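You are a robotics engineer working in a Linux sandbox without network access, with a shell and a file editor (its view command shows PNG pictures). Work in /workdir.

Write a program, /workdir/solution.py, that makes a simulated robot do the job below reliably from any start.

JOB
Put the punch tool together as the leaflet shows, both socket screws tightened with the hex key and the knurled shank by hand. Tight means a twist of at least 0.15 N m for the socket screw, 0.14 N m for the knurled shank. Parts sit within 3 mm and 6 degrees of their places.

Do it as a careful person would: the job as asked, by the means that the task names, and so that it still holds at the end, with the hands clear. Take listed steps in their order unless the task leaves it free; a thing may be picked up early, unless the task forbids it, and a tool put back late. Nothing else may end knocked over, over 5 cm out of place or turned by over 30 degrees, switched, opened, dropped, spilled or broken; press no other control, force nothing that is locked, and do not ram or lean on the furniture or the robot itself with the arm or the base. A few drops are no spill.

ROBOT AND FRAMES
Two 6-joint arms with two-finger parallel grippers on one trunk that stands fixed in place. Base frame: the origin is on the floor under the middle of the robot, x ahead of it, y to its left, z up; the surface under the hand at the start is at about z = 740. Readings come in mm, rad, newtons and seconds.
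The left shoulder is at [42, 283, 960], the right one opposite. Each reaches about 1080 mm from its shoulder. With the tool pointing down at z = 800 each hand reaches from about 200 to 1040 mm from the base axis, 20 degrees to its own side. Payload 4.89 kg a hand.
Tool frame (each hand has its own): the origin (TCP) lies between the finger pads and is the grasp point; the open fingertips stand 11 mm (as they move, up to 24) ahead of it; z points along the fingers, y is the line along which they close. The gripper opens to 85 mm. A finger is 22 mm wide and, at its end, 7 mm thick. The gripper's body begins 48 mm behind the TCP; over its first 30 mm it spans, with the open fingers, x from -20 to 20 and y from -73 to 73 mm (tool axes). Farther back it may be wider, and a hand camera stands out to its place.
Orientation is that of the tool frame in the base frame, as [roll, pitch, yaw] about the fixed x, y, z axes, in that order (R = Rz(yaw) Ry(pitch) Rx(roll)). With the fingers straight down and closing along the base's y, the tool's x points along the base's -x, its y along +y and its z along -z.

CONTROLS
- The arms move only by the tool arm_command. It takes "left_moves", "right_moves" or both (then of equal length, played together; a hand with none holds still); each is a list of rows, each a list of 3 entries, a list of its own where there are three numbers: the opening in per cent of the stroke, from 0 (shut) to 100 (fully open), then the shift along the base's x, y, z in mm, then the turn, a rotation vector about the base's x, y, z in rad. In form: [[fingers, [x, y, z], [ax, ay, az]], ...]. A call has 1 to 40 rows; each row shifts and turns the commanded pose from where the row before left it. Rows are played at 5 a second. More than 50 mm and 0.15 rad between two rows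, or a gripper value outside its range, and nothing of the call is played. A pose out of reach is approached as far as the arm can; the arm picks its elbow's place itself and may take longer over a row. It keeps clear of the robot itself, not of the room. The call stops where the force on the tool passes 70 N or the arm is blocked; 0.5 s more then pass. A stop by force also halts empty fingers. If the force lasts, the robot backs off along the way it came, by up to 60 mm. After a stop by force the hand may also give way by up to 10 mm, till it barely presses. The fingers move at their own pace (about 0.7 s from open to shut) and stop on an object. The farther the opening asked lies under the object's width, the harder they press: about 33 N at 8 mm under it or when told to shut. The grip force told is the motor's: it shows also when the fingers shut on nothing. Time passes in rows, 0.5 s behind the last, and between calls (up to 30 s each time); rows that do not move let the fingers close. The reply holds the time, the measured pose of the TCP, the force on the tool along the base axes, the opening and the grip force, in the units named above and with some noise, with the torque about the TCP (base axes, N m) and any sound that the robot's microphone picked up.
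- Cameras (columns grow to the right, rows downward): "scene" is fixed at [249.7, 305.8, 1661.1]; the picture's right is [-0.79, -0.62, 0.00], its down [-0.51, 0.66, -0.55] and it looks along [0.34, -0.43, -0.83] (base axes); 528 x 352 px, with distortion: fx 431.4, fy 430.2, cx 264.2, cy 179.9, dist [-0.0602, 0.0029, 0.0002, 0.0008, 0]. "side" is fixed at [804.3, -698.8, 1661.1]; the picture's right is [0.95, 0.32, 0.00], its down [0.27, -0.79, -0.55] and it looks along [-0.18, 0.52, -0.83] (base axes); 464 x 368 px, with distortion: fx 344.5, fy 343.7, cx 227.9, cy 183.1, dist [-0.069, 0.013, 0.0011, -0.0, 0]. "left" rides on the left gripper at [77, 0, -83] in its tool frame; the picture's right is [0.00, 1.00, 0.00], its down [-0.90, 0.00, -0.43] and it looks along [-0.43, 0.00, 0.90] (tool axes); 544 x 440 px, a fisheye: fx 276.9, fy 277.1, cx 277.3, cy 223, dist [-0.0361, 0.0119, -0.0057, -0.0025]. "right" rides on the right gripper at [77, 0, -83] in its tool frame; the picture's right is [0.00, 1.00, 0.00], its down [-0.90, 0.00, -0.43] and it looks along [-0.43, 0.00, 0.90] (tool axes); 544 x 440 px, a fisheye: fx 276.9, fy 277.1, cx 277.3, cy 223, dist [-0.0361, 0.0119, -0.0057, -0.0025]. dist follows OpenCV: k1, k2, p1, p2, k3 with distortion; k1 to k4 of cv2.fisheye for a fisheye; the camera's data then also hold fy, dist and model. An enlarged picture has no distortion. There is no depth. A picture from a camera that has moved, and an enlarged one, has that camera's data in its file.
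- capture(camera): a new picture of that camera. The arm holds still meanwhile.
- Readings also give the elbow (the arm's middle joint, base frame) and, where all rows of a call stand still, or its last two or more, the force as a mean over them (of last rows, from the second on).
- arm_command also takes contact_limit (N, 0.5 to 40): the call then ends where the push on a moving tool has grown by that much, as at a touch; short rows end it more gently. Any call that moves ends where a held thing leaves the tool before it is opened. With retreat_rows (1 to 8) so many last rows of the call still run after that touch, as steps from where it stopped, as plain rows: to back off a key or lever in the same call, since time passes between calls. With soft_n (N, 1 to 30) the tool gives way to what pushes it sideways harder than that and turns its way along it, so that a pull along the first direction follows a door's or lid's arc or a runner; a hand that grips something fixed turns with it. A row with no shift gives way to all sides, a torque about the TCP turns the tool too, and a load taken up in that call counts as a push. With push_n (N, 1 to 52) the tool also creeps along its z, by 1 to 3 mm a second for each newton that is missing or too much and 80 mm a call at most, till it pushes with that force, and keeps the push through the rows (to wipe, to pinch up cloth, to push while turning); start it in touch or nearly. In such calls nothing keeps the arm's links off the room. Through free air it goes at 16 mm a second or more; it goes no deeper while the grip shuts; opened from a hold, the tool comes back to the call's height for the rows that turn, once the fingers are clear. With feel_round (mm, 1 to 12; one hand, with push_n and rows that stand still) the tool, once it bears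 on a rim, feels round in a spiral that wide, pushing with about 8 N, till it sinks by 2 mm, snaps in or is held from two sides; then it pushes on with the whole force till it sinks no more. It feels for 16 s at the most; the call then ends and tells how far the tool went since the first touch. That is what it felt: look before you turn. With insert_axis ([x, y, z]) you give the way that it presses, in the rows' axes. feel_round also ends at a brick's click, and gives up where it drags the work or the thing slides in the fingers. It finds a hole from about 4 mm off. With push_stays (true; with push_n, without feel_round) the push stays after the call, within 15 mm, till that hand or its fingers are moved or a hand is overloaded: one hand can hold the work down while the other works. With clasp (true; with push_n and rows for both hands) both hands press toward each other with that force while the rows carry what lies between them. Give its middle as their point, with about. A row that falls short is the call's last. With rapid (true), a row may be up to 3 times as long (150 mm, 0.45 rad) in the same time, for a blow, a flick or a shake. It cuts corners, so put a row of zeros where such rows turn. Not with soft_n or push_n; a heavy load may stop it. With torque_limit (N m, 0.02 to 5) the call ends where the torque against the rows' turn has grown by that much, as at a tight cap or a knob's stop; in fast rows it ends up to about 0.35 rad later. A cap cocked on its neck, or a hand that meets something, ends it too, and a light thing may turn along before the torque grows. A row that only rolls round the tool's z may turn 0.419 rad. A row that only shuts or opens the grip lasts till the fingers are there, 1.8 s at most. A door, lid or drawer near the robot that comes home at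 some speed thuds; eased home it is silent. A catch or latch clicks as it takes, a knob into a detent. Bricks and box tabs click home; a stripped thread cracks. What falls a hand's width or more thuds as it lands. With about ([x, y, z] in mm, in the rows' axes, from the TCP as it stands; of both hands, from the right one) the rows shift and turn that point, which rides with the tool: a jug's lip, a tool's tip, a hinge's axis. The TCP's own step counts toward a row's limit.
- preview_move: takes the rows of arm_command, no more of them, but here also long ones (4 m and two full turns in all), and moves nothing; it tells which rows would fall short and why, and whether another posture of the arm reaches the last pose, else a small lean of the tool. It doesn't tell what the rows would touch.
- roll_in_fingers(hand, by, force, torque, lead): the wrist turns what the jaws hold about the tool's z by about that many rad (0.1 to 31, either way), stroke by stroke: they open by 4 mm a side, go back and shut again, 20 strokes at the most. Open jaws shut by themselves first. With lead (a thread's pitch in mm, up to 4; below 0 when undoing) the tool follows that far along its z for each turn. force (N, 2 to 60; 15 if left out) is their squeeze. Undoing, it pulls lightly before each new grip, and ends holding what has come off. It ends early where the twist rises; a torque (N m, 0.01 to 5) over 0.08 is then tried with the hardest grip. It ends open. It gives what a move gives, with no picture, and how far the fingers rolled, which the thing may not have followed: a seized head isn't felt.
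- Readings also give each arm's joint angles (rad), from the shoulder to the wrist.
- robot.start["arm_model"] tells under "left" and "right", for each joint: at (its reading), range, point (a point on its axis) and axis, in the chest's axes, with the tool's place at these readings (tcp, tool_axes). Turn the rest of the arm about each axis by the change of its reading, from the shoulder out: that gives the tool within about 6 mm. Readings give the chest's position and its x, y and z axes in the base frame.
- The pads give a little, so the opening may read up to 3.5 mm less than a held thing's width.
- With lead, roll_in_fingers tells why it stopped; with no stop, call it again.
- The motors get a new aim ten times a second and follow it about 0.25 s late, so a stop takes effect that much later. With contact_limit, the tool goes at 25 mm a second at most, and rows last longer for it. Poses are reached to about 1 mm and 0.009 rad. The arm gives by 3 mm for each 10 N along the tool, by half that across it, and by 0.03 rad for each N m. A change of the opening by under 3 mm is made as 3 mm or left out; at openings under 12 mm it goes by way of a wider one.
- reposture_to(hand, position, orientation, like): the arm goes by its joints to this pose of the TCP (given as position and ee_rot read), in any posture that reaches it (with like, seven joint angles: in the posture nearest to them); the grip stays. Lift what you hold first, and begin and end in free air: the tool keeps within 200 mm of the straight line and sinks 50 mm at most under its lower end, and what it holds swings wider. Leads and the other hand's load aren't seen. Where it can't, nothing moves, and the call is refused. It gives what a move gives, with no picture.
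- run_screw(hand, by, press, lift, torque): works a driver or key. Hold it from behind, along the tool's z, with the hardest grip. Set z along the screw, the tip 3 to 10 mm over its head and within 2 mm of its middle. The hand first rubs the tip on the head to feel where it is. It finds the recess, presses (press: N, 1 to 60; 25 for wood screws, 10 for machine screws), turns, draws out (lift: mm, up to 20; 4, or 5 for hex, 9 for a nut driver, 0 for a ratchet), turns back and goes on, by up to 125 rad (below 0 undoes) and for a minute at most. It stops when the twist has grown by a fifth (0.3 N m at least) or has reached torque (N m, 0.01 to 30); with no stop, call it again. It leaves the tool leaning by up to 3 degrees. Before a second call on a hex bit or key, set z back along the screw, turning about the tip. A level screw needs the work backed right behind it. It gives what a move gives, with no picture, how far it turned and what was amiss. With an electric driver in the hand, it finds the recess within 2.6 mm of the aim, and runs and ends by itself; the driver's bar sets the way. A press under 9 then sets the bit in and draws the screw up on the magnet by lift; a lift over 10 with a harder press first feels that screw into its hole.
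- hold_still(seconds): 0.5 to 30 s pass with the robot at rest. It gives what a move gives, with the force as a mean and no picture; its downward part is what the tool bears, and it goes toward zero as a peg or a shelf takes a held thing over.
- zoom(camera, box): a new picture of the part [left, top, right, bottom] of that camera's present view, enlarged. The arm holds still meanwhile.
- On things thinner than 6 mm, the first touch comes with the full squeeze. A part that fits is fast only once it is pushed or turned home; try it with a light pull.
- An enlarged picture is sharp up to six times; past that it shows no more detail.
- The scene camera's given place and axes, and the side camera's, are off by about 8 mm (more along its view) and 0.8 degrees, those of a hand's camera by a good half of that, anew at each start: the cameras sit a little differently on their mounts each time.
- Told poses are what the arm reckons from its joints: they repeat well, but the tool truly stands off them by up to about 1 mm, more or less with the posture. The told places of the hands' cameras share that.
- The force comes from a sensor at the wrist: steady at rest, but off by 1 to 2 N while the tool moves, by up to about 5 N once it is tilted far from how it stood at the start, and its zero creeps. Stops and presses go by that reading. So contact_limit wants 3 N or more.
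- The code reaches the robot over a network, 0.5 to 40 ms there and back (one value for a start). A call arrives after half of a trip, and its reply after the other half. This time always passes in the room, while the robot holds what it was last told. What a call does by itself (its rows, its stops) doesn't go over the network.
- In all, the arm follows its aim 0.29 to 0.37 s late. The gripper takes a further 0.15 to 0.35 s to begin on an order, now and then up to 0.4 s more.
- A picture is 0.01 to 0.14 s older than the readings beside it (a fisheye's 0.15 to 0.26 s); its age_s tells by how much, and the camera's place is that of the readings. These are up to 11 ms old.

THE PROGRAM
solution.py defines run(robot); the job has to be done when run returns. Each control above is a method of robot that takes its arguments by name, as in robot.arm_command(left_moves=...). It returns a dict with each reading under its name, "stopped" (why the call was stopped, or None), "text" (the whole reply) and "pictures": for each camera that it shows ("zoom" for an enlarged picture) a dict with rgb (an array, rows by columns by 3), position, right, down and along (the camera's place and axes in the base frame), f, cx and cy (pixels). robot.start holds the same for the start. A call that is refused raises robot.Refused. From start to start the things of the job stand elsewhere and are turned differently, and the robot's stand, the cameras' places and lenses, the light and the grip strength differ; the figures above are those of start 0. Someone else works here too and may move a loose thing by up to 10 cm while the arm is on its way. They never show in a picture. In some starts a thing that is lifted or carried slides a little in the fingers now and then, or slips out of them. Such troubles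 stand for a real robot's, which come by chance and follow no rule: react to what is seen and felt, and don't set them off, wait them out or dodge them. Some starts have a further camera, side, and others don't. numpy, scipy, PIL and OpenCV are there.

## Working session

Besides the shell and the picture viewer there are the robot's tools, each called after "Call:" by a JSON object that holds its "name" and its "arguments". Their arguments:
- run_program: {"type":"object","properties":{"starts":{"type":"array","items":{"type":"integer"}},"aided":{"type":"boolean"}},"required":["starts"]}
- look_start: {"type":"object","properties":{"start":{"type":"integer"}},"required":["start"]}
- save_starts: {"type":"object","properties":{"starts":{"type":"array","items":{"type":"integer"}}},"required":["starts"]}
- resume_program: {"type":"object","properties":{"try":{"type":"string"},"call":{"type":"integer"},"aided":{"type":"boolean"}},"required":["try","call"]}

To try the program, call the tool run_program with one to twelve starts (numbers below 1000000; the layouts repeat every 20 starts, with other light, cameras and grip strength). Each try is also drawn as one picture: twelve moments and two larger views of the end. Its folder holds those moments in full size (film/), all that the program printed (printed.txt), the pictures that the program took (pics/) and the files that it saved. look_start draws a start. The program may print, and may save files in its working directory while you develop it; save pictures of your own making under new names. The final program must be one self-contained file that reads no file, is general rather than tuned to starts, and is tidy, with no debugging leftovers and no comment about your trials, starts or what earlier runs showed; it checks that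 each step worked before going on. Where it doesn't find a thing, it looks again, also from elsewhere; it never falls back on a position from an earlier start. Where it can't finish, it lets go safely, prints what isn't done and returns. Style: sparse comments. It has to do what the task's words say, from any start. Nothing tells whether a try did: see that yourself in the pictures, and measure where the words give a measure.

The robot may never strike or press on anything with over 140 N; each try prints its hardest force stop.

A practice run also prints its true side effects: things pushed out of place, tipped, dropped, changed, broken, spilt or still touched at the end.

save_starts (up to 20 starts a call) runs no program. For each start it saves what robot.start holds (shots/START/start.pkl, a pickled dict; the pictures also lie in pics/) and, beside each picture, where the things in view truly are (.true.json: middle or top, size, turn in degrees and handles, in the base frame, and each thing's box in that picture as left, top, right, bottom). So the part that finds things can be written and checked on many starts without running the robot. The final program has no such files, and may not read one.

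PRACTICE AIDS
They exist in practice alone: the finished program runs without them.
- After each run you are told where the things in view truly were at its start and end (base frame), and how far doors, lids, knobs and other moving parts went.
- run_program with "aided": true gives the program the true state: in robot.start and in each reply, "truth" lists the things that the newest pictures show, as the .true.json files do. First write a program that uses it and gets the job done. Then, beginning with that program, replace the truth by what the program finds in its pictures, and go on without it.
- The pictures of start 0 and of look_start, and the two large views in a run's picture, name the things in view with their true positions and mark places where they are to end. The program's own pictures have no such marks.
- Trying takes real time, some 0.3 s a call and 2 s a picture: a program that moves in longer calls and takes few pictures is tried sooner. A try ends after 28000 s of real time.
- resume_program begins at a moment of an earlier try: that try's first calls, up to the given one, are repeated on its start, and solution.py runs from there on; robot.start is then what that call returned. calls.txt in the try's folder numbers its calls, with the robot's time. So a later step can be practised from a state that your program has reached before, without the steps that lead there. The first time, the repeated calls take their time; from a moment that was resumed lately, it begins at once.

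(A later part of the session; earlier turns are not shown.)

View /tmp/a.png

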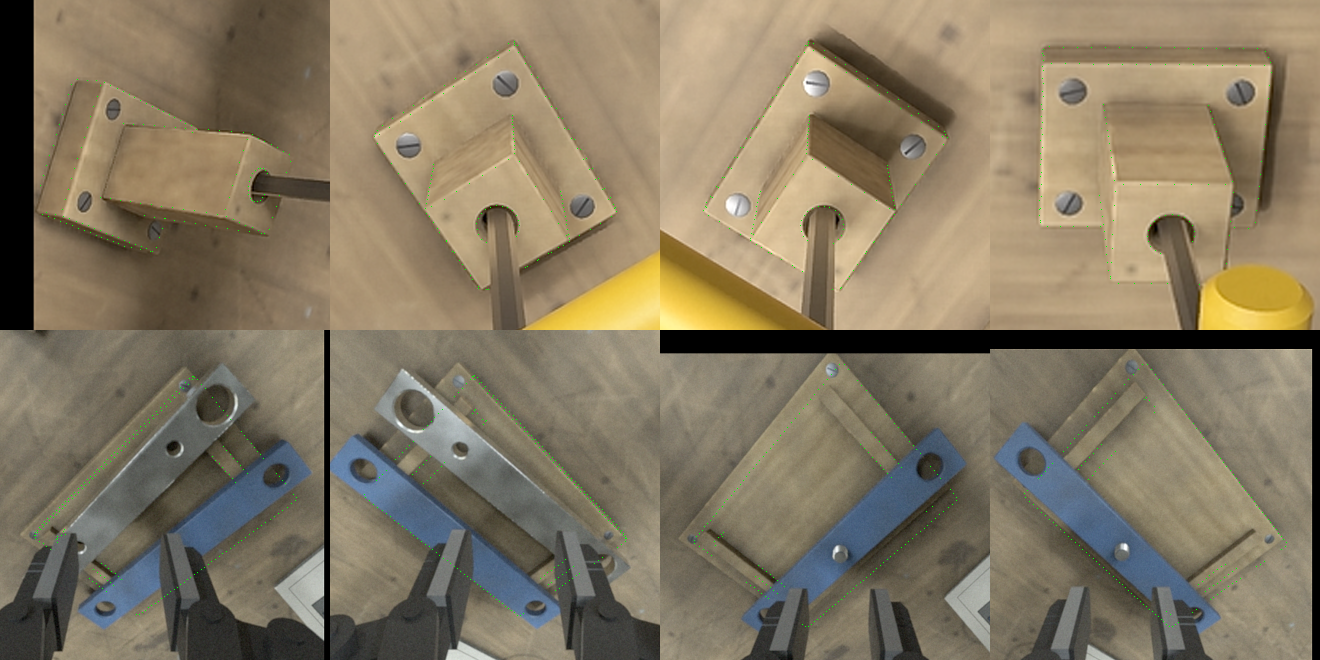

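```bash
cd /workdir && ls -la . src exp && cat build.py dev.py lg.sh sheet.py
```

```text
.:
total 2944
drwxr-xr-x  8 agent agent    4096 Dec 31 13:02 .
drwxr-xr-x 22 root  root     4096 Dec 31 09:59 ..
-rw-r--r--  1 agent agent     153 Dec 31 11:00 build.py
-rw-r--r--  1 agent agent    3386 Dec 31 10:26 cal0.py
-rw-r--r--  1 agent agent    2792 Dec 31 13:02 dev.py
drwxr-xr-x  2 agent agent    4096 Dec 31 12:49 exp
-rw-r--r--  1 agent agent    1660 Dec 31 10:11 explib.py
-rw-r--r--  1 agent agent 2883502 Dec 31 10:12 leaflet.png
-rw-r--r--  1 agent agent     186 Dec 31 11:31 lg.sh
-rw-r--r--  1 agent agent     293 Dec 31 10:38 mount3.pkl
drwxr-xr-x  2 agent agent    4096 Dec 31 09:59 pics
drwxr-xr-x 38 agent agent    4096 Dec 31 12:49 runs
-rw-r--r--  1 agent agent     811 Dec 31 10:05 sheet.py
drwxr-xr-x 22 agent agent    4096 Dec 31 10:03 shots
-rw-r--r--  1 agent agent   41335 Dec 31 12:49 solution.py
drwxr-xr-x  2 agent agent    4096 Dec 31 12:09 src
drwxr-xr-x  3 agent agent    4096 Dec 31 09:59 start0
-rw-r--r--  1 agent agent     912 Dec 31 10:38 t1.py
-rw-r--r--  1 agent agent    1572 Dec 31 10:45 t2.py
-rw-r--r--  1 agent agent     730 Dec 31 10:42 t3.py
-rw-r--r--  1 agent agent    1118 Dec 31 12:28 t4.py
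-rw-r--r--  1 agent agent    1138 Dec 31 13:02 t5.py

exp:
total 36
drwxr-xr-x 2 agent agent 4096 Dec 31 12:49 .
drwxr-xr-x 8 agent agent 4096 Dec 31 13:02 ..
-rw-r--r-- 1 agent agent  798 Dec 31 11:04 e1.py
-rw-r--r-- 1 agent agent 1591 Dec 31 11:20 e2.py
-rw-r--r-- 1 agent agent 2700 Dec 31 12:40 e3.py
-rw-r--r-- 1 agent agent  703 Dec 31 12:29 e4.py
-rw-r--r-- 1 agent agent 2301 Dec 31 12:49 e5.py
-rw-r--r-- 1 agent agent 6555 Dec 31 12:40 lib1.py

src:
total 48
drwxr-xr-x 2 agent agent  4096 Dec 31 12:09 .
drwxr-xr-x 8 agent agent  4096 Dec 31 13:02 ..
-rw-r--r-- 1 agent agent  7498 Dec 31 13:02 a_geometry.py
-rw-r--r-- 1 agent agent  3413 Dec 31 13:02 b_parts.py
-rw-r--r-- 1 agent agent 11847 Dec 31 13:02 c_vision.py
-rw-r--r-- 1 agent agent  6444 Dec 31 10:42 d_survey.py
-rw-r--r-- 1 agent agent  5407 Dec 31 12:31 e_arm.py
import glob,sys
fs=sorted(glob.glob('/workdir/src/[a-y]_*.py'))+sys.argv[1:]
open('/workdir/solution.py','w').write(''.join(open(f).read() for f in fs))
import json,glob,cv2,pickle,sys,time,numpy as np
from sheet import sheet
np.set_printoptions(precision=2,suppress=True,linewidth=170)
for _f in sorted(glob.glob('/workdir/src/[a-y]_*.py')): exec(compile(open(_f).read(),_f,'exec'))
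def load(f):
    c=json.load(open(f[:-3]+'json'))
    c={k:(np.array(v) if isinstance(v,list) else v) for k,v in c.items()}
    c['rgb']=cv2.imread(f)[:,:,::-1].copy(); c['file']=f
    return c
def truth(s):
    seen={}
    for f in glob.glob(f'/workdir/shots/{s%20}/pics/*.true.json'):
        for t in json.load(open(f))['things']:
            t.pop('box',None); seen[(t['name'],tuple(t['centre']))]=t
    return [seen[k] for k in sorted(seen)]
def overlay(v,items,crop=True,size=400,gamma=0.75):
    us=[v.trace(s,T,())[1] for s,T in items];U=np.vstack(us)
    if crop and len(U):
        c=(U.max(0)+U.min(0))/2;w=(U.max(0)-U.min(0)).max()*1.2+20
    else: c=np.array(v.rgb.shape[1::-1])/2;w=v.rgb.shape[1]
    k=size/w;M=np.array([[k,0,size/2-k*c[0]],[0,k,size/2-k*c[1]]])
    im=cv2.warpAffine((255*(v.rgb[:,:,::-1]/255.)**gamma).astype(np.uint8),M,(size,size),flags=cv2.INTER_CUBIC)
    for u in U@M[:,:2].T+M[:,2]:
        i,j=np.round(u).astype(int)
        if 0<=i<size and 0<=j<size: im[j,i]=(0,255,0)
    return im
def show(T): return '%s z%s x%s'%(T[:3,3].round(2),np.array2string(T[:3,2],precision=3),np.array2string(T[:3,0],precision=3))
def raw_score(s,T,vs):
    a=b=0
    for v in vs:
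        l,u,n,w=v.trace(s,T,())
        a+=w@(sample(v.field(1),u)*doubled(n)).sum(-1);b+=w.sum()
    return a/b
def dims(make,d0,T,vs,spread,reach=4,rng=(2,.8,.4)):
    d=np.array(d0,float)
    T,s=refine(make(*d),T,vs,spread,reach)
    for r in rng:
        for i in range(len(d)):
            c=[d+np.eye(len(d))[i]*e for e in np.linspace(-r,r,17) if d[i]+e>0.01 or d0[i]<=0]
            d=max(c,key=lambda e:raw_score(make(*e),T,vs))
        T,s=refine(make(*d),T,vs,spread,r)
    print(make(*d).name,d,show(T),round(s,2))
    return make(*d),T
def tool_of(c):
    T=pose(c['position']);T[:3,:3]=np.c_[c['right'],c['down'],c['along']]
    return T@inv(frame((76.5,0,-83),(-.43,0,.903),Y))
def cal(m):
    c=Calibration();c.mount=m;return c
def survey_views(s):
    d=f'/workdir/runs/007_start{s}';dw=[t['centre'] for t in truth(s) if t['name']=='dowel pin']
    B=np.array([dw[0][0]-57,min(v[1] for v in dw)-290,740.])
    fs=sorted(glob.glob(d+'/pics/*zoom.png'));M={}
    for k,h in ((0,'right'),(4,'left')):
        m=np.zeros(6);refine(BASE,pose(B),[View(load(f),cal(m)) for f in fs[k:k+4]],[8,8,5,.002,.002,.03],6,mount=m);M[h]=cal(m)
    vs=[]
    for f in [f for f in sorted(glob.glob(d+'/pics/*.png')) if '000_' not in f][:12]:
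        c=load(f);vs.append(View(c,M['left' if 'left' in f else 'right'],[(gripper(85),tool_of(c))]))
    return vs,B
grep -v -e ' at t' -e ' lift t' -e ' one ' -e hover -e ' open t' -e '^cal' runs/$1/log.txt | sed 's/  */ /g; s/ T \[[^]]*\]//; s/stopped in row/s/; s/ t [0-9.]* / /' | cut -c1-${2:-150}
import cv2,numpy as np,sys
def sheet(files,cols,out,scale=1,label=True):
    ims=[cv2.imread(f) if isinstance(f,str) else f for f in files]
    h=max(i.shape[0] for i in ims if i is not None);w=max(i.shape[1] for i in ims if i is not None)
    rows=(len(ims)+cols-1)//cols
    S=np.zeros((rows*h,cols*w,3),np.uint8)
    for k,i in enumerate(ims):
        if i is None: continue
        S[k//cols*h:k//cols*h+i.shape[0],k%cols*w:k%cols*w+i.shape[1]]=i
        if label and isinstance(files[k],str): cv2.putText(S,files[k][-32:],(k%cols*w+2,k//cols*h+14),0,0.5,(0,255,255),1)
    if scale!=1: S=cv2.resize(S,None,fx=scale,fy=scale,interpolation=cv2.INTER_AREA if scale<1 else cv2.INTER_CUBIC)
    cv2.imwrite(out,S)
if __name__=='__main__':
    sheet(sys.argv[4:],int(sys.argv[2]),sys.argv[1],float(sys.argv[3]))
```

```bash
cd /workdir && cat src/a_geometry.py src/b_parts.py
```

```text
"""Assembles the punch tool. Lengths are in mm, angles in rad, poses are 4 x 4 matrices."""
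import functools
import itertools

import cv2
import numpy as np
from numpy.linalg import inv, norm
from scipy.spatial.transform import Rotation

PI = np.pi
X, Y, Z = np.eye(3)
HANDS = ('left', 'right')
TABLE = 740.0


# ---------------------------------------------------------------- geometry

def pose(place=(0, 0, 0), turn=(0, 0, 0)):
    T = np.eye(4)
    T[:3, :3] = cv2.Rodrigues(np.array(turn, float))[0]
    T[:3, 3] = place
    return T


def apply(T, points):
    return np.asarray(points, float) @ T[:3, :3].T + T[:3, 3]


def unit(v):
    return v / (norm(v, axis=-1, keepdims=True) + 1e-12)


def frame(place, z, x=X):
    """The pose with this z axis whose x axis is nearest to x."""
    z = unit(np.asarray(z, float))
    y = np.cross(z, x)
    y = unit(y if norm(y) > 1e-6 else np.cross(z, np.roll(x, 1)))
    T = pose(place)
    T[:3, :3] = np.c_[np.cross(y, z), y, z]
    return T


def downward(place, yaw=0.0):
    """The tool's pose with the fingers straight down and the camera facing that way."""
    return frame(place, -Z, -heading(yaw))


def turn_between(A, B):
    return Rotation.from_matrix(B[:3, :3] @ A[:3, :3].T).as_rotvec()


def turned_about(point, turn):
    return pose(point, turn) @ pose(-np.asarray(point, float))


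def heading(angle):
    return np.array([np.cos(angle), np.sin(angle), 0.0])


def bearing(v):
    return np.arctan2(v[1], v[0])


def angle_between(a, b):
    return np.arctan2(norm(np.cross(a, b)), a @ b)


def steps(a, b, step):
    n = max(1, int(round(abs(b - a) / step)))
    return a + (b - a) * (np.arange(n) + 0.5) / n


def between(A, B, step=30.0, turn=0.2):
    """Poses on the straight way from A to B, without A."""
    shift, spin = B[:3, 3] - A[:3, 3], turn_between(A, B)
    shares = np.linspace(0, 1, int(max(norm(shift) / step, norm(spin) / turn)) + 2)[1:]
    return [pose(k * shift) @ turned_about(A[:3, 3], k * spin) @ A for k in shares]


def outside(q):
    return norm(np.maximum(q, 0), axis=-1) + np.minimum(q.max(-1), 0)


class Box:
    def __init__(self, low, high, at=None):
        self.half = (np.array(high, float) - low) / 2
        self.at = (pose() if at is None else at) @ pose(low + self.half)
        self.back = inv(self.at)

    def distance(self, points):
        return outside(abs(apply(self.back, points)) - self.half)

    def edges(self, eye, step):
        points, tangents = [], []
        for i, a, b in itertools.product(range(3), (-1, 1), (-1, 1)):
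            along = np.eye(3)[i]
            s = steps(-self.half[i], self.half[i], 2.5 * step)[:, None]
            points.append(np.roll([0, a, b], i) * self.half + s * along)
            tangents.append(0 * s + along)
        return apply(self.at, np.vstack(points)), np.vstack(tangents) @ self.at[:3, :3].T


class Cylinder:
    """Along z. A negative chamfer flares outward, as at the mouth of a hole."""

    def __init__(self, radius, low, high, chamfer=0.0, at=None):
        self.radius, self.low, self.high, self.chamfer = radius, low, high, chamfer
        self.half = np.array([radius, radius, (high - low) / 2])
        self.at = (pose() if at is None else at) @ pose(Z * (low + high) / 2)
        self.back = inv(self.at)

    def distance(self, points):
        p = apply(self.back, points)
        side = np.hypot(p[..., 0], p[..., 1]) - self.radius
        end = abs(p[..., 2]) - self.half[2]
        if self.chamfer < 0:
            return np.maximum(np.minimum(side, (side - end + self.chamfer) * 0.707), end - 2)
        plain = outside(np.stack([side, end], -1))
        return np.maximum(plain, (side + end + self.chamfer) * 0.707)

    def edges(self, eye, step):
        r, h, c = self.radius, self.half[2], self.chamfer
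        rings = [(r - c, h), (r, h - abs(c))] if abs(c) > 0.35 else [(r - c / 2, h - abs(c) / 2)]
        t = steps(0, 2 * PI, min(0.3, step / r))
        out, along = np.c_[np.cos(t), np.sin(t), 0 * t], np.c_[-np.sin(t), np.cos(t), 0 * t]
        points = [out * radius + Z * z * side for radius, z in rings for side in (-1, 1)]
        tangents = [along] * len(points)
        e = apply(self.back, eye)
        if c >= 0 and norm(e[:2]) > r:
            s = steps(c - h, h - c, step)[:, None]
            for side in (-1, 1):
                angle = np.arctan2(e[1], e[0]) + side * np.arccos(r / norm(e[:2]))
                points.append(r * heading(angle) + s * Z)
                tangents.append(0 * s + Z)
        return apply(self.at, np.vstack(points)), np.vstack(tangents) @ self.at[:3, :3].T


def hole(radius, low, high, x=0.0, y=0.0, chamfer=0.01):
    return Cylinder(radius, low, high, -chamfer, pose((x, y, 0)))


class Shape:
    def __init__(self, name, solids, holes=(), colour=None, step=None):
        self.name, self.solids, self.holes, self.colour = name, solids, list(holes), colour
        signs = np.array(list(itertools.product((-1, 1), repeat=3)))
        self.corners = [apply(s.at, signs * s.half) for s in solids]
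        self.low, self.high = np.min(self.corners, (0, 1)), np.max(self.corners, (0, 1))
        self.middle = (self.low + self.high) / 2
        self.size = self.high - self.low
        self.round = all(isinstance(s, Cylinder) and s.at[2, 2] == 1 for s in solids)
        self.step = step or float(np.clip(norm(self.size) / 60, 0.8, 1.5))
        self.depths = np.r_[np.geomspace(0.5, 12, 9), np.arange(17, min(140, norm(self.size)), 7)][:, None]

    def skin(self):
        """Points all over the surface."""
        found = []
        for solid in self.solids:
            step = np.clip(0.7 * solid.half.min() + 0.02 * solid.half.max(), 3, 7)
            p = np.array(list(itertools.product(*(np.linspace(-h, h, int(2 * h / step) + 2) for h in solid.half))))
            p = p[(abs(p) > solid.half - 1e-6).any(1)]
            if isinstance(solid, Cylinder):
                p[:, :2] *= solid.radius / np.maximum(solid.radius, norm(p[:, :2], axis=1, keepdims=True))
            found.append(apply(solid.at, p))
        return np.vstack(found)

    def distance(self, points, hollow=False):
        d = np.min([s.distance(points) for s in self.solids], 0)
        for h in self.holes if hollow else ():
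            d = np.maximum(d, -h.distance(points))
        return d

    def outline(self, eye):
        """Points on the edges that show from the eye, with their tangents and weights."""
        found = [s.edges(eye, self.step) for s in self.solids + self.holes]
        points, tangents = (np.vstack(v) for v in zip(*found))
        sight = unit(eye - points)
        rays = points[:, None] + sight[:, None] * self.depths
        seen = self.distance(rays, hollow=True).min(1) > -0.03
        return points[seen], tangents[seen], norm(np.cross(sight, tangents), axis=1)[seen]


class Thing:
    def __init__(self, shape, at):
        self.shape, self.at = shape, at

    def __iter__(self):
        return iter((self.shape, self.at))

    @property
    def middle(self):
        return apply(self.at, self.shape.middle)

    @property
    def skin(self):
        return apply(self.at, self.shape.skin)

    def gap(self, points, most=30.0, hollow=False):
        """How near the points come to the thing."""
        local = apply(inv(self.at), points)
        local = local[(abs(local - self.shape.middle) < self.shape.size / 2 + max(most, 0)).all(1)]
        return self.shape.distance(local, hollow).min(initial=most)


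# ---------------------------------------------------------------- the parts

def pair(radius, low, high, x, y, chamfer=0.01):
    return [hole(radius, low, high, x, side * y, chamfer) for side in (-1, 1)]


BASE = Shape('base', [Box((-42, -105, 0), (42, 105, 28))],
             pair(8.15, 6, 28, -8, 82, 1) + pair(10.15, 14, 28, -8, 48, 1)
             + pair(4.15, 14, 28, 20, 48, 1) + pair(4.15, 14, 28, 20, 18, 1), 'grey')
DOWEL = Shape('dowel pin', [Cylinder(4, 0, 38, 1)], colour='grey')
BUTTON = Shape('die button', [Cylinder(10, 0, 24, 1)], [hole(4.5, 0, 24)], 'grey')
STRIPPER = Shape('stripper plate', [Box((-27, -62, 13), (27, 62, 19)), Box((3, -62, 0), (27, 62, 13))],
                 pair(5, 13, 19, -13, 48) + pair(4.3, 0, 19, 15, 48) + pair(4.3, 0, 19, 15, 18), 'grey')
SCREW = Shape('socket screw', [Cylinder(3.9, 0, 27, 0.3), Cylinder(6.5, 27, 35, 0.3)], [hole(3.2, 31, 35)], 'grey')
PILLAR = Shape('guide pillar', [Cylinder(8, 0, 110, 2)], colour='grey')
SPRING = Shape('die spring', [Cylinder(12.8, 0, 41)], [hole(8.75, 0, 41)], 'red')
BUSH = Shape('guide bush', [Cylinder(14, 0, 4, 0.5), Cylinder(11, 3, 24, 0.5)], [hole(8.2, 0, 24, chamfer=0.5)], 'gold')
BAR = Shape('punch bar', [Box((-15, -100, 0), (15, 100, 12))],
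            pair(11.2, 0, 12, 0, 82, 1) + pair(4.5, 0, 12, 0, 48, 1), 'grey')
PUNCH = Shape('round punch', [Cylinder(4, 0, 42), Cylinder(7, 42, 50, 0.5)], colour='gold')
HEAD = Shape('head plate', [Box((-15, -100, 0), (15, 100, 7)), Cylinder(4.9, 6, 19, 1)], pair(8.7, 0, 7, 0, 82), 'blue')
SHANK = Shape('knurled shank', [Cylinder(13.3, 0, 35, 1.3)], colour='grey')
RACK = Shape('rack', [Box((-45, -100, 0), (45, 100, 32)), Box((-45, -118, 0), (45, 118, 12))],
             [hole(5.2, 14, 32, x, y) for x in (-25, 25) for y in (-75, -25, 25, 75) if min(x, y) < 0]
             + [hole(9.2, 14, 32, 25, y) for y in (25, 75)])
TRESTLE = Shape('trestle', [Box((-58, -82, 0), (58, 82, 12))]
                + [Box((-46, y - 4.5, 0), (46, y + 4.5, 20)) for y in (-62, 62)])
STAND = Shape('key stand', [Box((-14, -14, 0), (14, 14, 55)), Box((-24, -29, 0), (24, 29, 11))], [hole(4.5, 10, 55)])
BLADE = Shape('blade', [Box((-2.95, -1.7, 0), (2.95, 1.7, 125), pose(turn=Z * k * PI / 3)) for k in range(3)], step=0.4)
KEY = Shape('hex key', [Cylinder(3.3, 0, 130), Cylinder(9, -42.3, 42.3, 2, pose(Z * 130, Y * PI / 2))], colour='gold')
LEAFLET = Shape('leaflet', [Box((0, -210, 0), (6, 210, 297), pose(turn=Y * 0.47))])


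def fingertip(opening):
    """How far the fingertips stand ahead of the TCP."""
    return np.sqrt(57 ** 2 - (opening / 2 - 5) ** 2) - 32.8


@functools.cache
def gripper(opening):
    h, t = opening / 2, fingertip(opening)
    finger = [((-11, h, t - 38), (11, h + 7, t)), ((-7.5, h + 7, t - 40), (7.5, h + 13, t - 6)),
              ((-15, h, t - 46), (15, h + 20, t - 38)), ((-16, h - 2, t - 60), (16, h + 33, t - 46)),
              ((-20, 0.6 * h, t - 76), (20, min(76, h + 46), t - 60)),
              ((-20, 0, -103), (20, min(76, h + 63), min(-50, t - 74)))]
    solids = [Box(low, high, pose(turn=Z * side)) for side in (0, PI) for low, high in finger]
    return Shape('gripper', solids + [Box((-20, -30, -70), (20, 30, -48)), Cylinder(39, -215, -103),
                                      Box((-58, -17, -126), (-33, 17, -86)), Box((62, -18, -122), (92, 18, -85)),
                                      Box((36, -18, -130), (101, 18, -102))])
```

```bash
cd /workdir && cat src/c_vision.py
```

```text
# ---------------------------------------------------------------- pictures

def sample(image, pixels):
    flat = pixels.reshape(-1, pixels.shape[-2], 2).astype(np.float32)
    values = cv2.remap(image, flat, None, cv2.INTER_LINEAR)
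    return values.reshape(pixels.shape[:-1] + image.shape[2:])


def blur(image, sigma):
    return cv2.GaussianBlur(image, (0, 0), sigma)


def doubled(normals):
    """Directions at twice their angle, so that light-to-dark equals dark-to-light."""
    a, b = normals[..., 0], normals[..., 1]
    return np.stack([a * a - b * b, 2 * a * b], -1)


def chroma(image):
    """Red over green and green over blue, as logarithms: shadows hardly change them."""
    return -np.diff(np.log(image.astype(np.float32) + 5), axis=-1)


def edge_field(rgb, sigma):
    """At each pixel the edge's direction (doubled) times a strength that saturates at 1."""
    image = blur(rgb.astype(np.float32), sigma)
    level = 8 * (blur(image, 8) + 15)
    mix = np.float32([[1 / 3, 1 / 3, 1 / 3], [0.9, 0, -0.9], [0.4, -0.8, 0.4]])
    gx, gy = (cv2.transform(cv2.Sobel(image, -1, *d) / level, mix) for d in ((1, 0), (0, 1)))
    xx, yy, xy = (gx * gx).sum(2), (gy * gy).sum(2), (gx * gy).sum(2)
    size = np.sqrt(xx + yy)
    return np.dstack([xx - yy, 2 * xy]) / (size * (size + 0.025) + 4e-4)[..., None]


def tint(colour, off_wood):
    """From 0 to 1, how well a chroma, taken relative to the bench's wood, suits a colour."""
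    a, b = off_wood[..., 0], off_wood[..., 1]
    rules = {'grey': lambda: np.minimum(-(a + b) / 0.28 - 0.15, 3.5 + (a + b) / 0.25),
             'blue': lambda: -(a + b) / 0.4 - 1.4,
             'red': lambda: (a - np.maximum(b, 0)) / 0.3 - 0.2,
             'gold': lambda: b / 0.3 - 0.25,
             'wood': lambda: 1.5 - abs(a + b) / 0.15}
    return np.clip(rules[colour](), 0, 1)


class Calibration:
    """What is measured about one hand: its camera's offset, its own, and how wood looks to it."""

    def __init__(self):
        self.mount, self.bias, self.wood = np.zeros(6), np.zeros(3), None


class View:
    """A picture from a hand camera; the screens are what stood in front of it."""

    def __init__(self, picture, calibration, screens=()):
        self.rgb = np.asarray(picture['rgb'])
        self.told = pose(picture['position'])
        axes = np.c_[picture['right'], picture['down'], picture['along']]
        self.told[:3, :3] = Rotation.from_matrix(axes).as_matrix()
        self.focal = np.array([picture['f'], picture.get('fy', picture['f'])], float)
        self.centre = np.array([picture['cx'], picture['cy']], float)
        self.fisheye = picture['dist'] if picture.get('model') == 'fisheye' else None
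        self.calibration, self.screens, self.fields = calibration, list(screens), {}

    @property
    def camera(self):
        return pose(self.calibration.bias) @ self.told @ pose(*self.calibration.mount.reshape(2, 3))

    @property
    def eye(self):
        return self.camera[:3, 3]

    def project(self, points):
        p = apply(inv(self.camera), points)
        if self.fisheye is None:
            return p[..., :2] / np.maximum(p[..., 2:], 1) * self.focal + self.centre
        r = norm(p[..., :2], axis=-1, keepdims=True) + 1e-9
        t = np.minimum(np.arctan2(r, p[..., 2:]), 1.4)
        bent = t * np.polyval([*self.fisheye[::-1], 1], t * t)
        return p[..., :2] / r * bent * self.focal + self.centre

    def scale(self, point):
        """Pixels for each mm at that point."""
        side = unit(np.cross(point - self.eye, self.camera[:3, 1]))
        return norm(self.project(point + side) - self.project(point))

    def shows(self, points, others=()):
        pixels = self.project(points)
        seen = ((pixels > 3) & (pixels < np.array(self.rgb.shape[1::-1]) - 4)).all(-1)
        along = 1 + np.linspace(0, 1, 60)[:, None] ** 1.3 * (norm(self.eye - points, axis=1)[:, None, None] - 45)
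        rays = points[:, None] + unit(self.eye - points)[:, None] * along
        width = norm(points - points.mean(0), axis=1).max() + 3
        for shape, at in itertools.chain(self.screens, others):
            back = inv(at)
            near = shape.distance(apply(back, rays.mean(0))) < width
            if near.any():
                seen &= shape.distance(apply(back, rays[:, near]), hollow=True).min(1) > -0.3
        return seen

    def field(self, sigma=0.0):
        """The edge field, smoothed by sigma pixels."""
        if 0 not in self.fields:
            self.fields[0] = edge_field(self.rgb, 1.0 if self.fisheye is None else 0.6)
        key = round(2 * sigma) / 2
        if key not in self.fields:
            self.fields[key] = blur(self.fields[0], key)
        return self.fields[key]

    def near(self, radius):
        """For each of eight directions, the clearest edge within about that many pixels."""
        key = 'near', int(np.clip(radius, 0, 20))
        if key not in self.fields:
            turns = np.arange(8) * PI / 4
            along = self.field() @ np.float32([np.cos(turns), np.sin(turns)])
            along = np.maximum(2 * along - norm(self.field(), axis=2, keepdims=True), 0)
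            self.fields[key] = blur(cv2.dilate(along, np.ones((2 * key[1] + 1,) * 2)), 0.3 + key[1] / 2)
        return self.fields[key]

    def edges(self, shape, at, others):
        """The shape's edges that show: points and tangents in its own frame, and weights."""
        local, tangents, weights = shape.outline(apply(inv(at), self.eye))
        seen = self.shows(apply(at, local), others) if len(local) else []
        return local[seen], tangents[seen], weights[seen]

    def support(self, poses, local, tangents, weights, radius):
        """For each pose, the weight of those edges that have a match within the radius."""
        some = slice(None, None, len(local) // 110 + 1)
        pixels, ahead = (self.project(p[some] @ poses[:, :3, :3].transpose(0, 2, 1) + poses[:, None, :3, 3])
                         for p in (local, local + 0.1 * tangents))
        du, dv = np.moveaxis(ahead - pixels, -1, 0)
        direction = np.round(np.arctan2(-du, dv) * 8 / PI).astype(int) % 8
        cells = np.clip(np.round(pixels), 0, np.array(self.rgb.shape[1::-1]) - 1).astype(int)
        inside = (abs(cells - pixels) < 1).all(-1)
        return (self.near(radius)[cells[..., 1], cells[..., 0], direction] * inside) @ weights[some] * some.step

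    def trace(self, shape, at, others=()):
        """The shape's edges that show: points in its own frame, pixels, normals and weights."""
        local, tangents, weights = self.edges(shape, at, others)
        pixels = self.project(apply(at, local))
        along = unit(self.project(apply(at, local + 0.1 * tangents)) - pixels)
        return local, pixels, along[:, ::-1] * [1, -1], weights


def nearest_edges(view, pixels, normals, reach):
    """How far along each normal the best edge lies, and how clear it is."""
    step = max(0.5, reach / 10)
    offsets = np.arange(-20, 21) * step
    field = sample(view.field(step / 2 if step > 1 else 0), pixels[:, None] + normals[:, None] * offsets[:, None])
    answer = np.maximum((field * doubled(normals)[:, None]).sum(-1), 0)
    a, b, c = answer[:, :-2], answer[:, 1:-1], answer[:, 2:]
    worth = b * (b >= a) * (b > c) * np.exp(-0.5 * (offsets[1:-1] / reach) ** 2)
    best = np.arange(len(pixels)), worth.argmax(1)
    fine = (a[best] - c[best]) / (2 * (a[best] - 2 * b[best] + c[best]) - 1e-9)
    return offsets[1:-1][best[1]] + step * np.clip(fine, -1, 1), worth[best]


def refine(shape, start, views, spread, reach=2.0, others=(), axes=None, mount=None, slack=0.25):
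    """Fits a pose to the edges in the views; returns it with the share of edges that agree.

    spread holds the expected error of start along and about the given axes. With mount,
    the camera's offset is fitted too, in place."""
    axes = pose(apply(start, shape.middle)) if axes is None else axes
    inner = inv(axes) @ start
    origin = np.zeros(6) if mount is None else mount.copy()
    sigma = np.r_[spread, [] if mount is None else [4, 4, 7, 0.012, 0.012, 0.012]]
    n = len(sigma)
    q = np.zeros(n + 2 * len(views))
    scales = [v.scale(apply(start, shape.middle)) for v in views]

    def posed(q):
        d = q[:n] * sigma
        if mount is not None:
            mount[:] = origin + d[6:]
        return axes @ pose(d[:3], d[3:6]) @ inner

    score = 0.0
    for stage in np.geomspace(reach, 0.35, 3 if reach < 3 else 5):
        traces = [v.trace(shape, posed(q), others) for v in views]
        for _ in range(4):
            H, g, agree, total = np.eye(len(q)), -q.copy(), 0.0, 10.0
            for k, (view, scale, (local, _, normals, weights)) in enumerate(zip(views, scales, traces)):
                if len(local) < 5:
                    continue
                own = slice(n + 2 * k, n + 2 * k + 2)
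                J = np.zeros((len(local), len(q)))
                nudged = [view.project(apply(posed(q + 1e-3 * e), local)) for e in np.eye(len(q))[:n]]
                pixels = view.project(apply(posed(q), local))
                J[:, :n] = ((np.array(nudged) - pixels) * normals).sum(-1).T / (1e-3 * scale)
                J[:, own] = normals * slack
                width = max(stage * scale, 1.2)
                gap, clear = nearest_edges(view, pixels + q[own] * slack * scale, normals, width)
                w = weights * clear * min(1.0, 60 / weights.sum()) / (0.8 * width / scale) ** 2
                H += J.T @ (J * w[:, None])
                g += J.T @ (w * gap / scale)
                agree, total = agree + weights @ clear, total + weights.sum()
            q += np.linalg.solve(H, g)
            score = agree / total
    return posed(q), score


def search(shape, start, views, spread, others=(), axes=None, slack=0.25):
    """As refine, but first tries thousands of poses, so that start may be far off."""
    axes = pose(apply(start, shape.middle)) if axes is None else axes
    random = np.random.default_rng(0)
    kept, best = np.zeros((1, 6)), start
    for jitter, width, keep in ((1.2, 1.3, 60), (0.4, 0.8, 20), (0.15, 0.5, 10), (0.06, 0.3, 1)):
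        tried = np.vstack([kept, random.choice(kept, 2500) + jitter * random.normal(size=(2500, 6))])
        moves = np.tile(pose(), (len(tried), 1, 1))
        moves[:, :3, 3] = (tried * spread)[:, :3]
        moves[:, :3, :3] = Rotation.from_rotvec((tried * spread)[:, 3:]).as_matrix()
        poses = axes @ moves @ inv(axes) @ start
        scores = -0.002 * (tried ** 2).sum(1)
        for view in views:
            local, tangents, weights = view.edges(shape, best, others)
            radius = width * view.scale(apply(best, shape.middle))
            scores += view.support(poses, local, tangents, weights, radius) / (weights.sum() + 20) / len(views)
        kept, best = tried[np.argsort(-scores)[:keep]], poses[scores.argmax()]
    return refine(shape, best, views, spread, 1.0, others, axes, slack=slack)


def anchor(view, things, point, reach=3.0):
    """Shifts the view until the things, above all those near the point, show where they are."""
    found = []
    for shape, at in things:
        local, pixels, normals, weights = view.trace(shape, at, [t for t in things if t[1] is not at])
        found.append((pixels, doubled(normals), weights / (1 + (norm(apply(at, local) - point, axis=1) / 25) ** 2)))
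    pixels, directions, weights = (np.concatenate(v) for v in zip(*found))
    if len(pixels) < 20:
        return 0.0
    grid = np.moveaxis(np.indices((17, 17)) - 8, 0, -1).reshape(-1, 2)
    for step in np.array([1, 0.2]) * reach * view.scale(point) / 8:
        field = sample(view.field(max(1.0, 0.7 * step)), pixels + step * grid[:, None])
        scores = (field * directions).sum(-1) @ weights / weights.sum()
        view.centre += step * grid[scores.argmax()]
    return scores.max()
```

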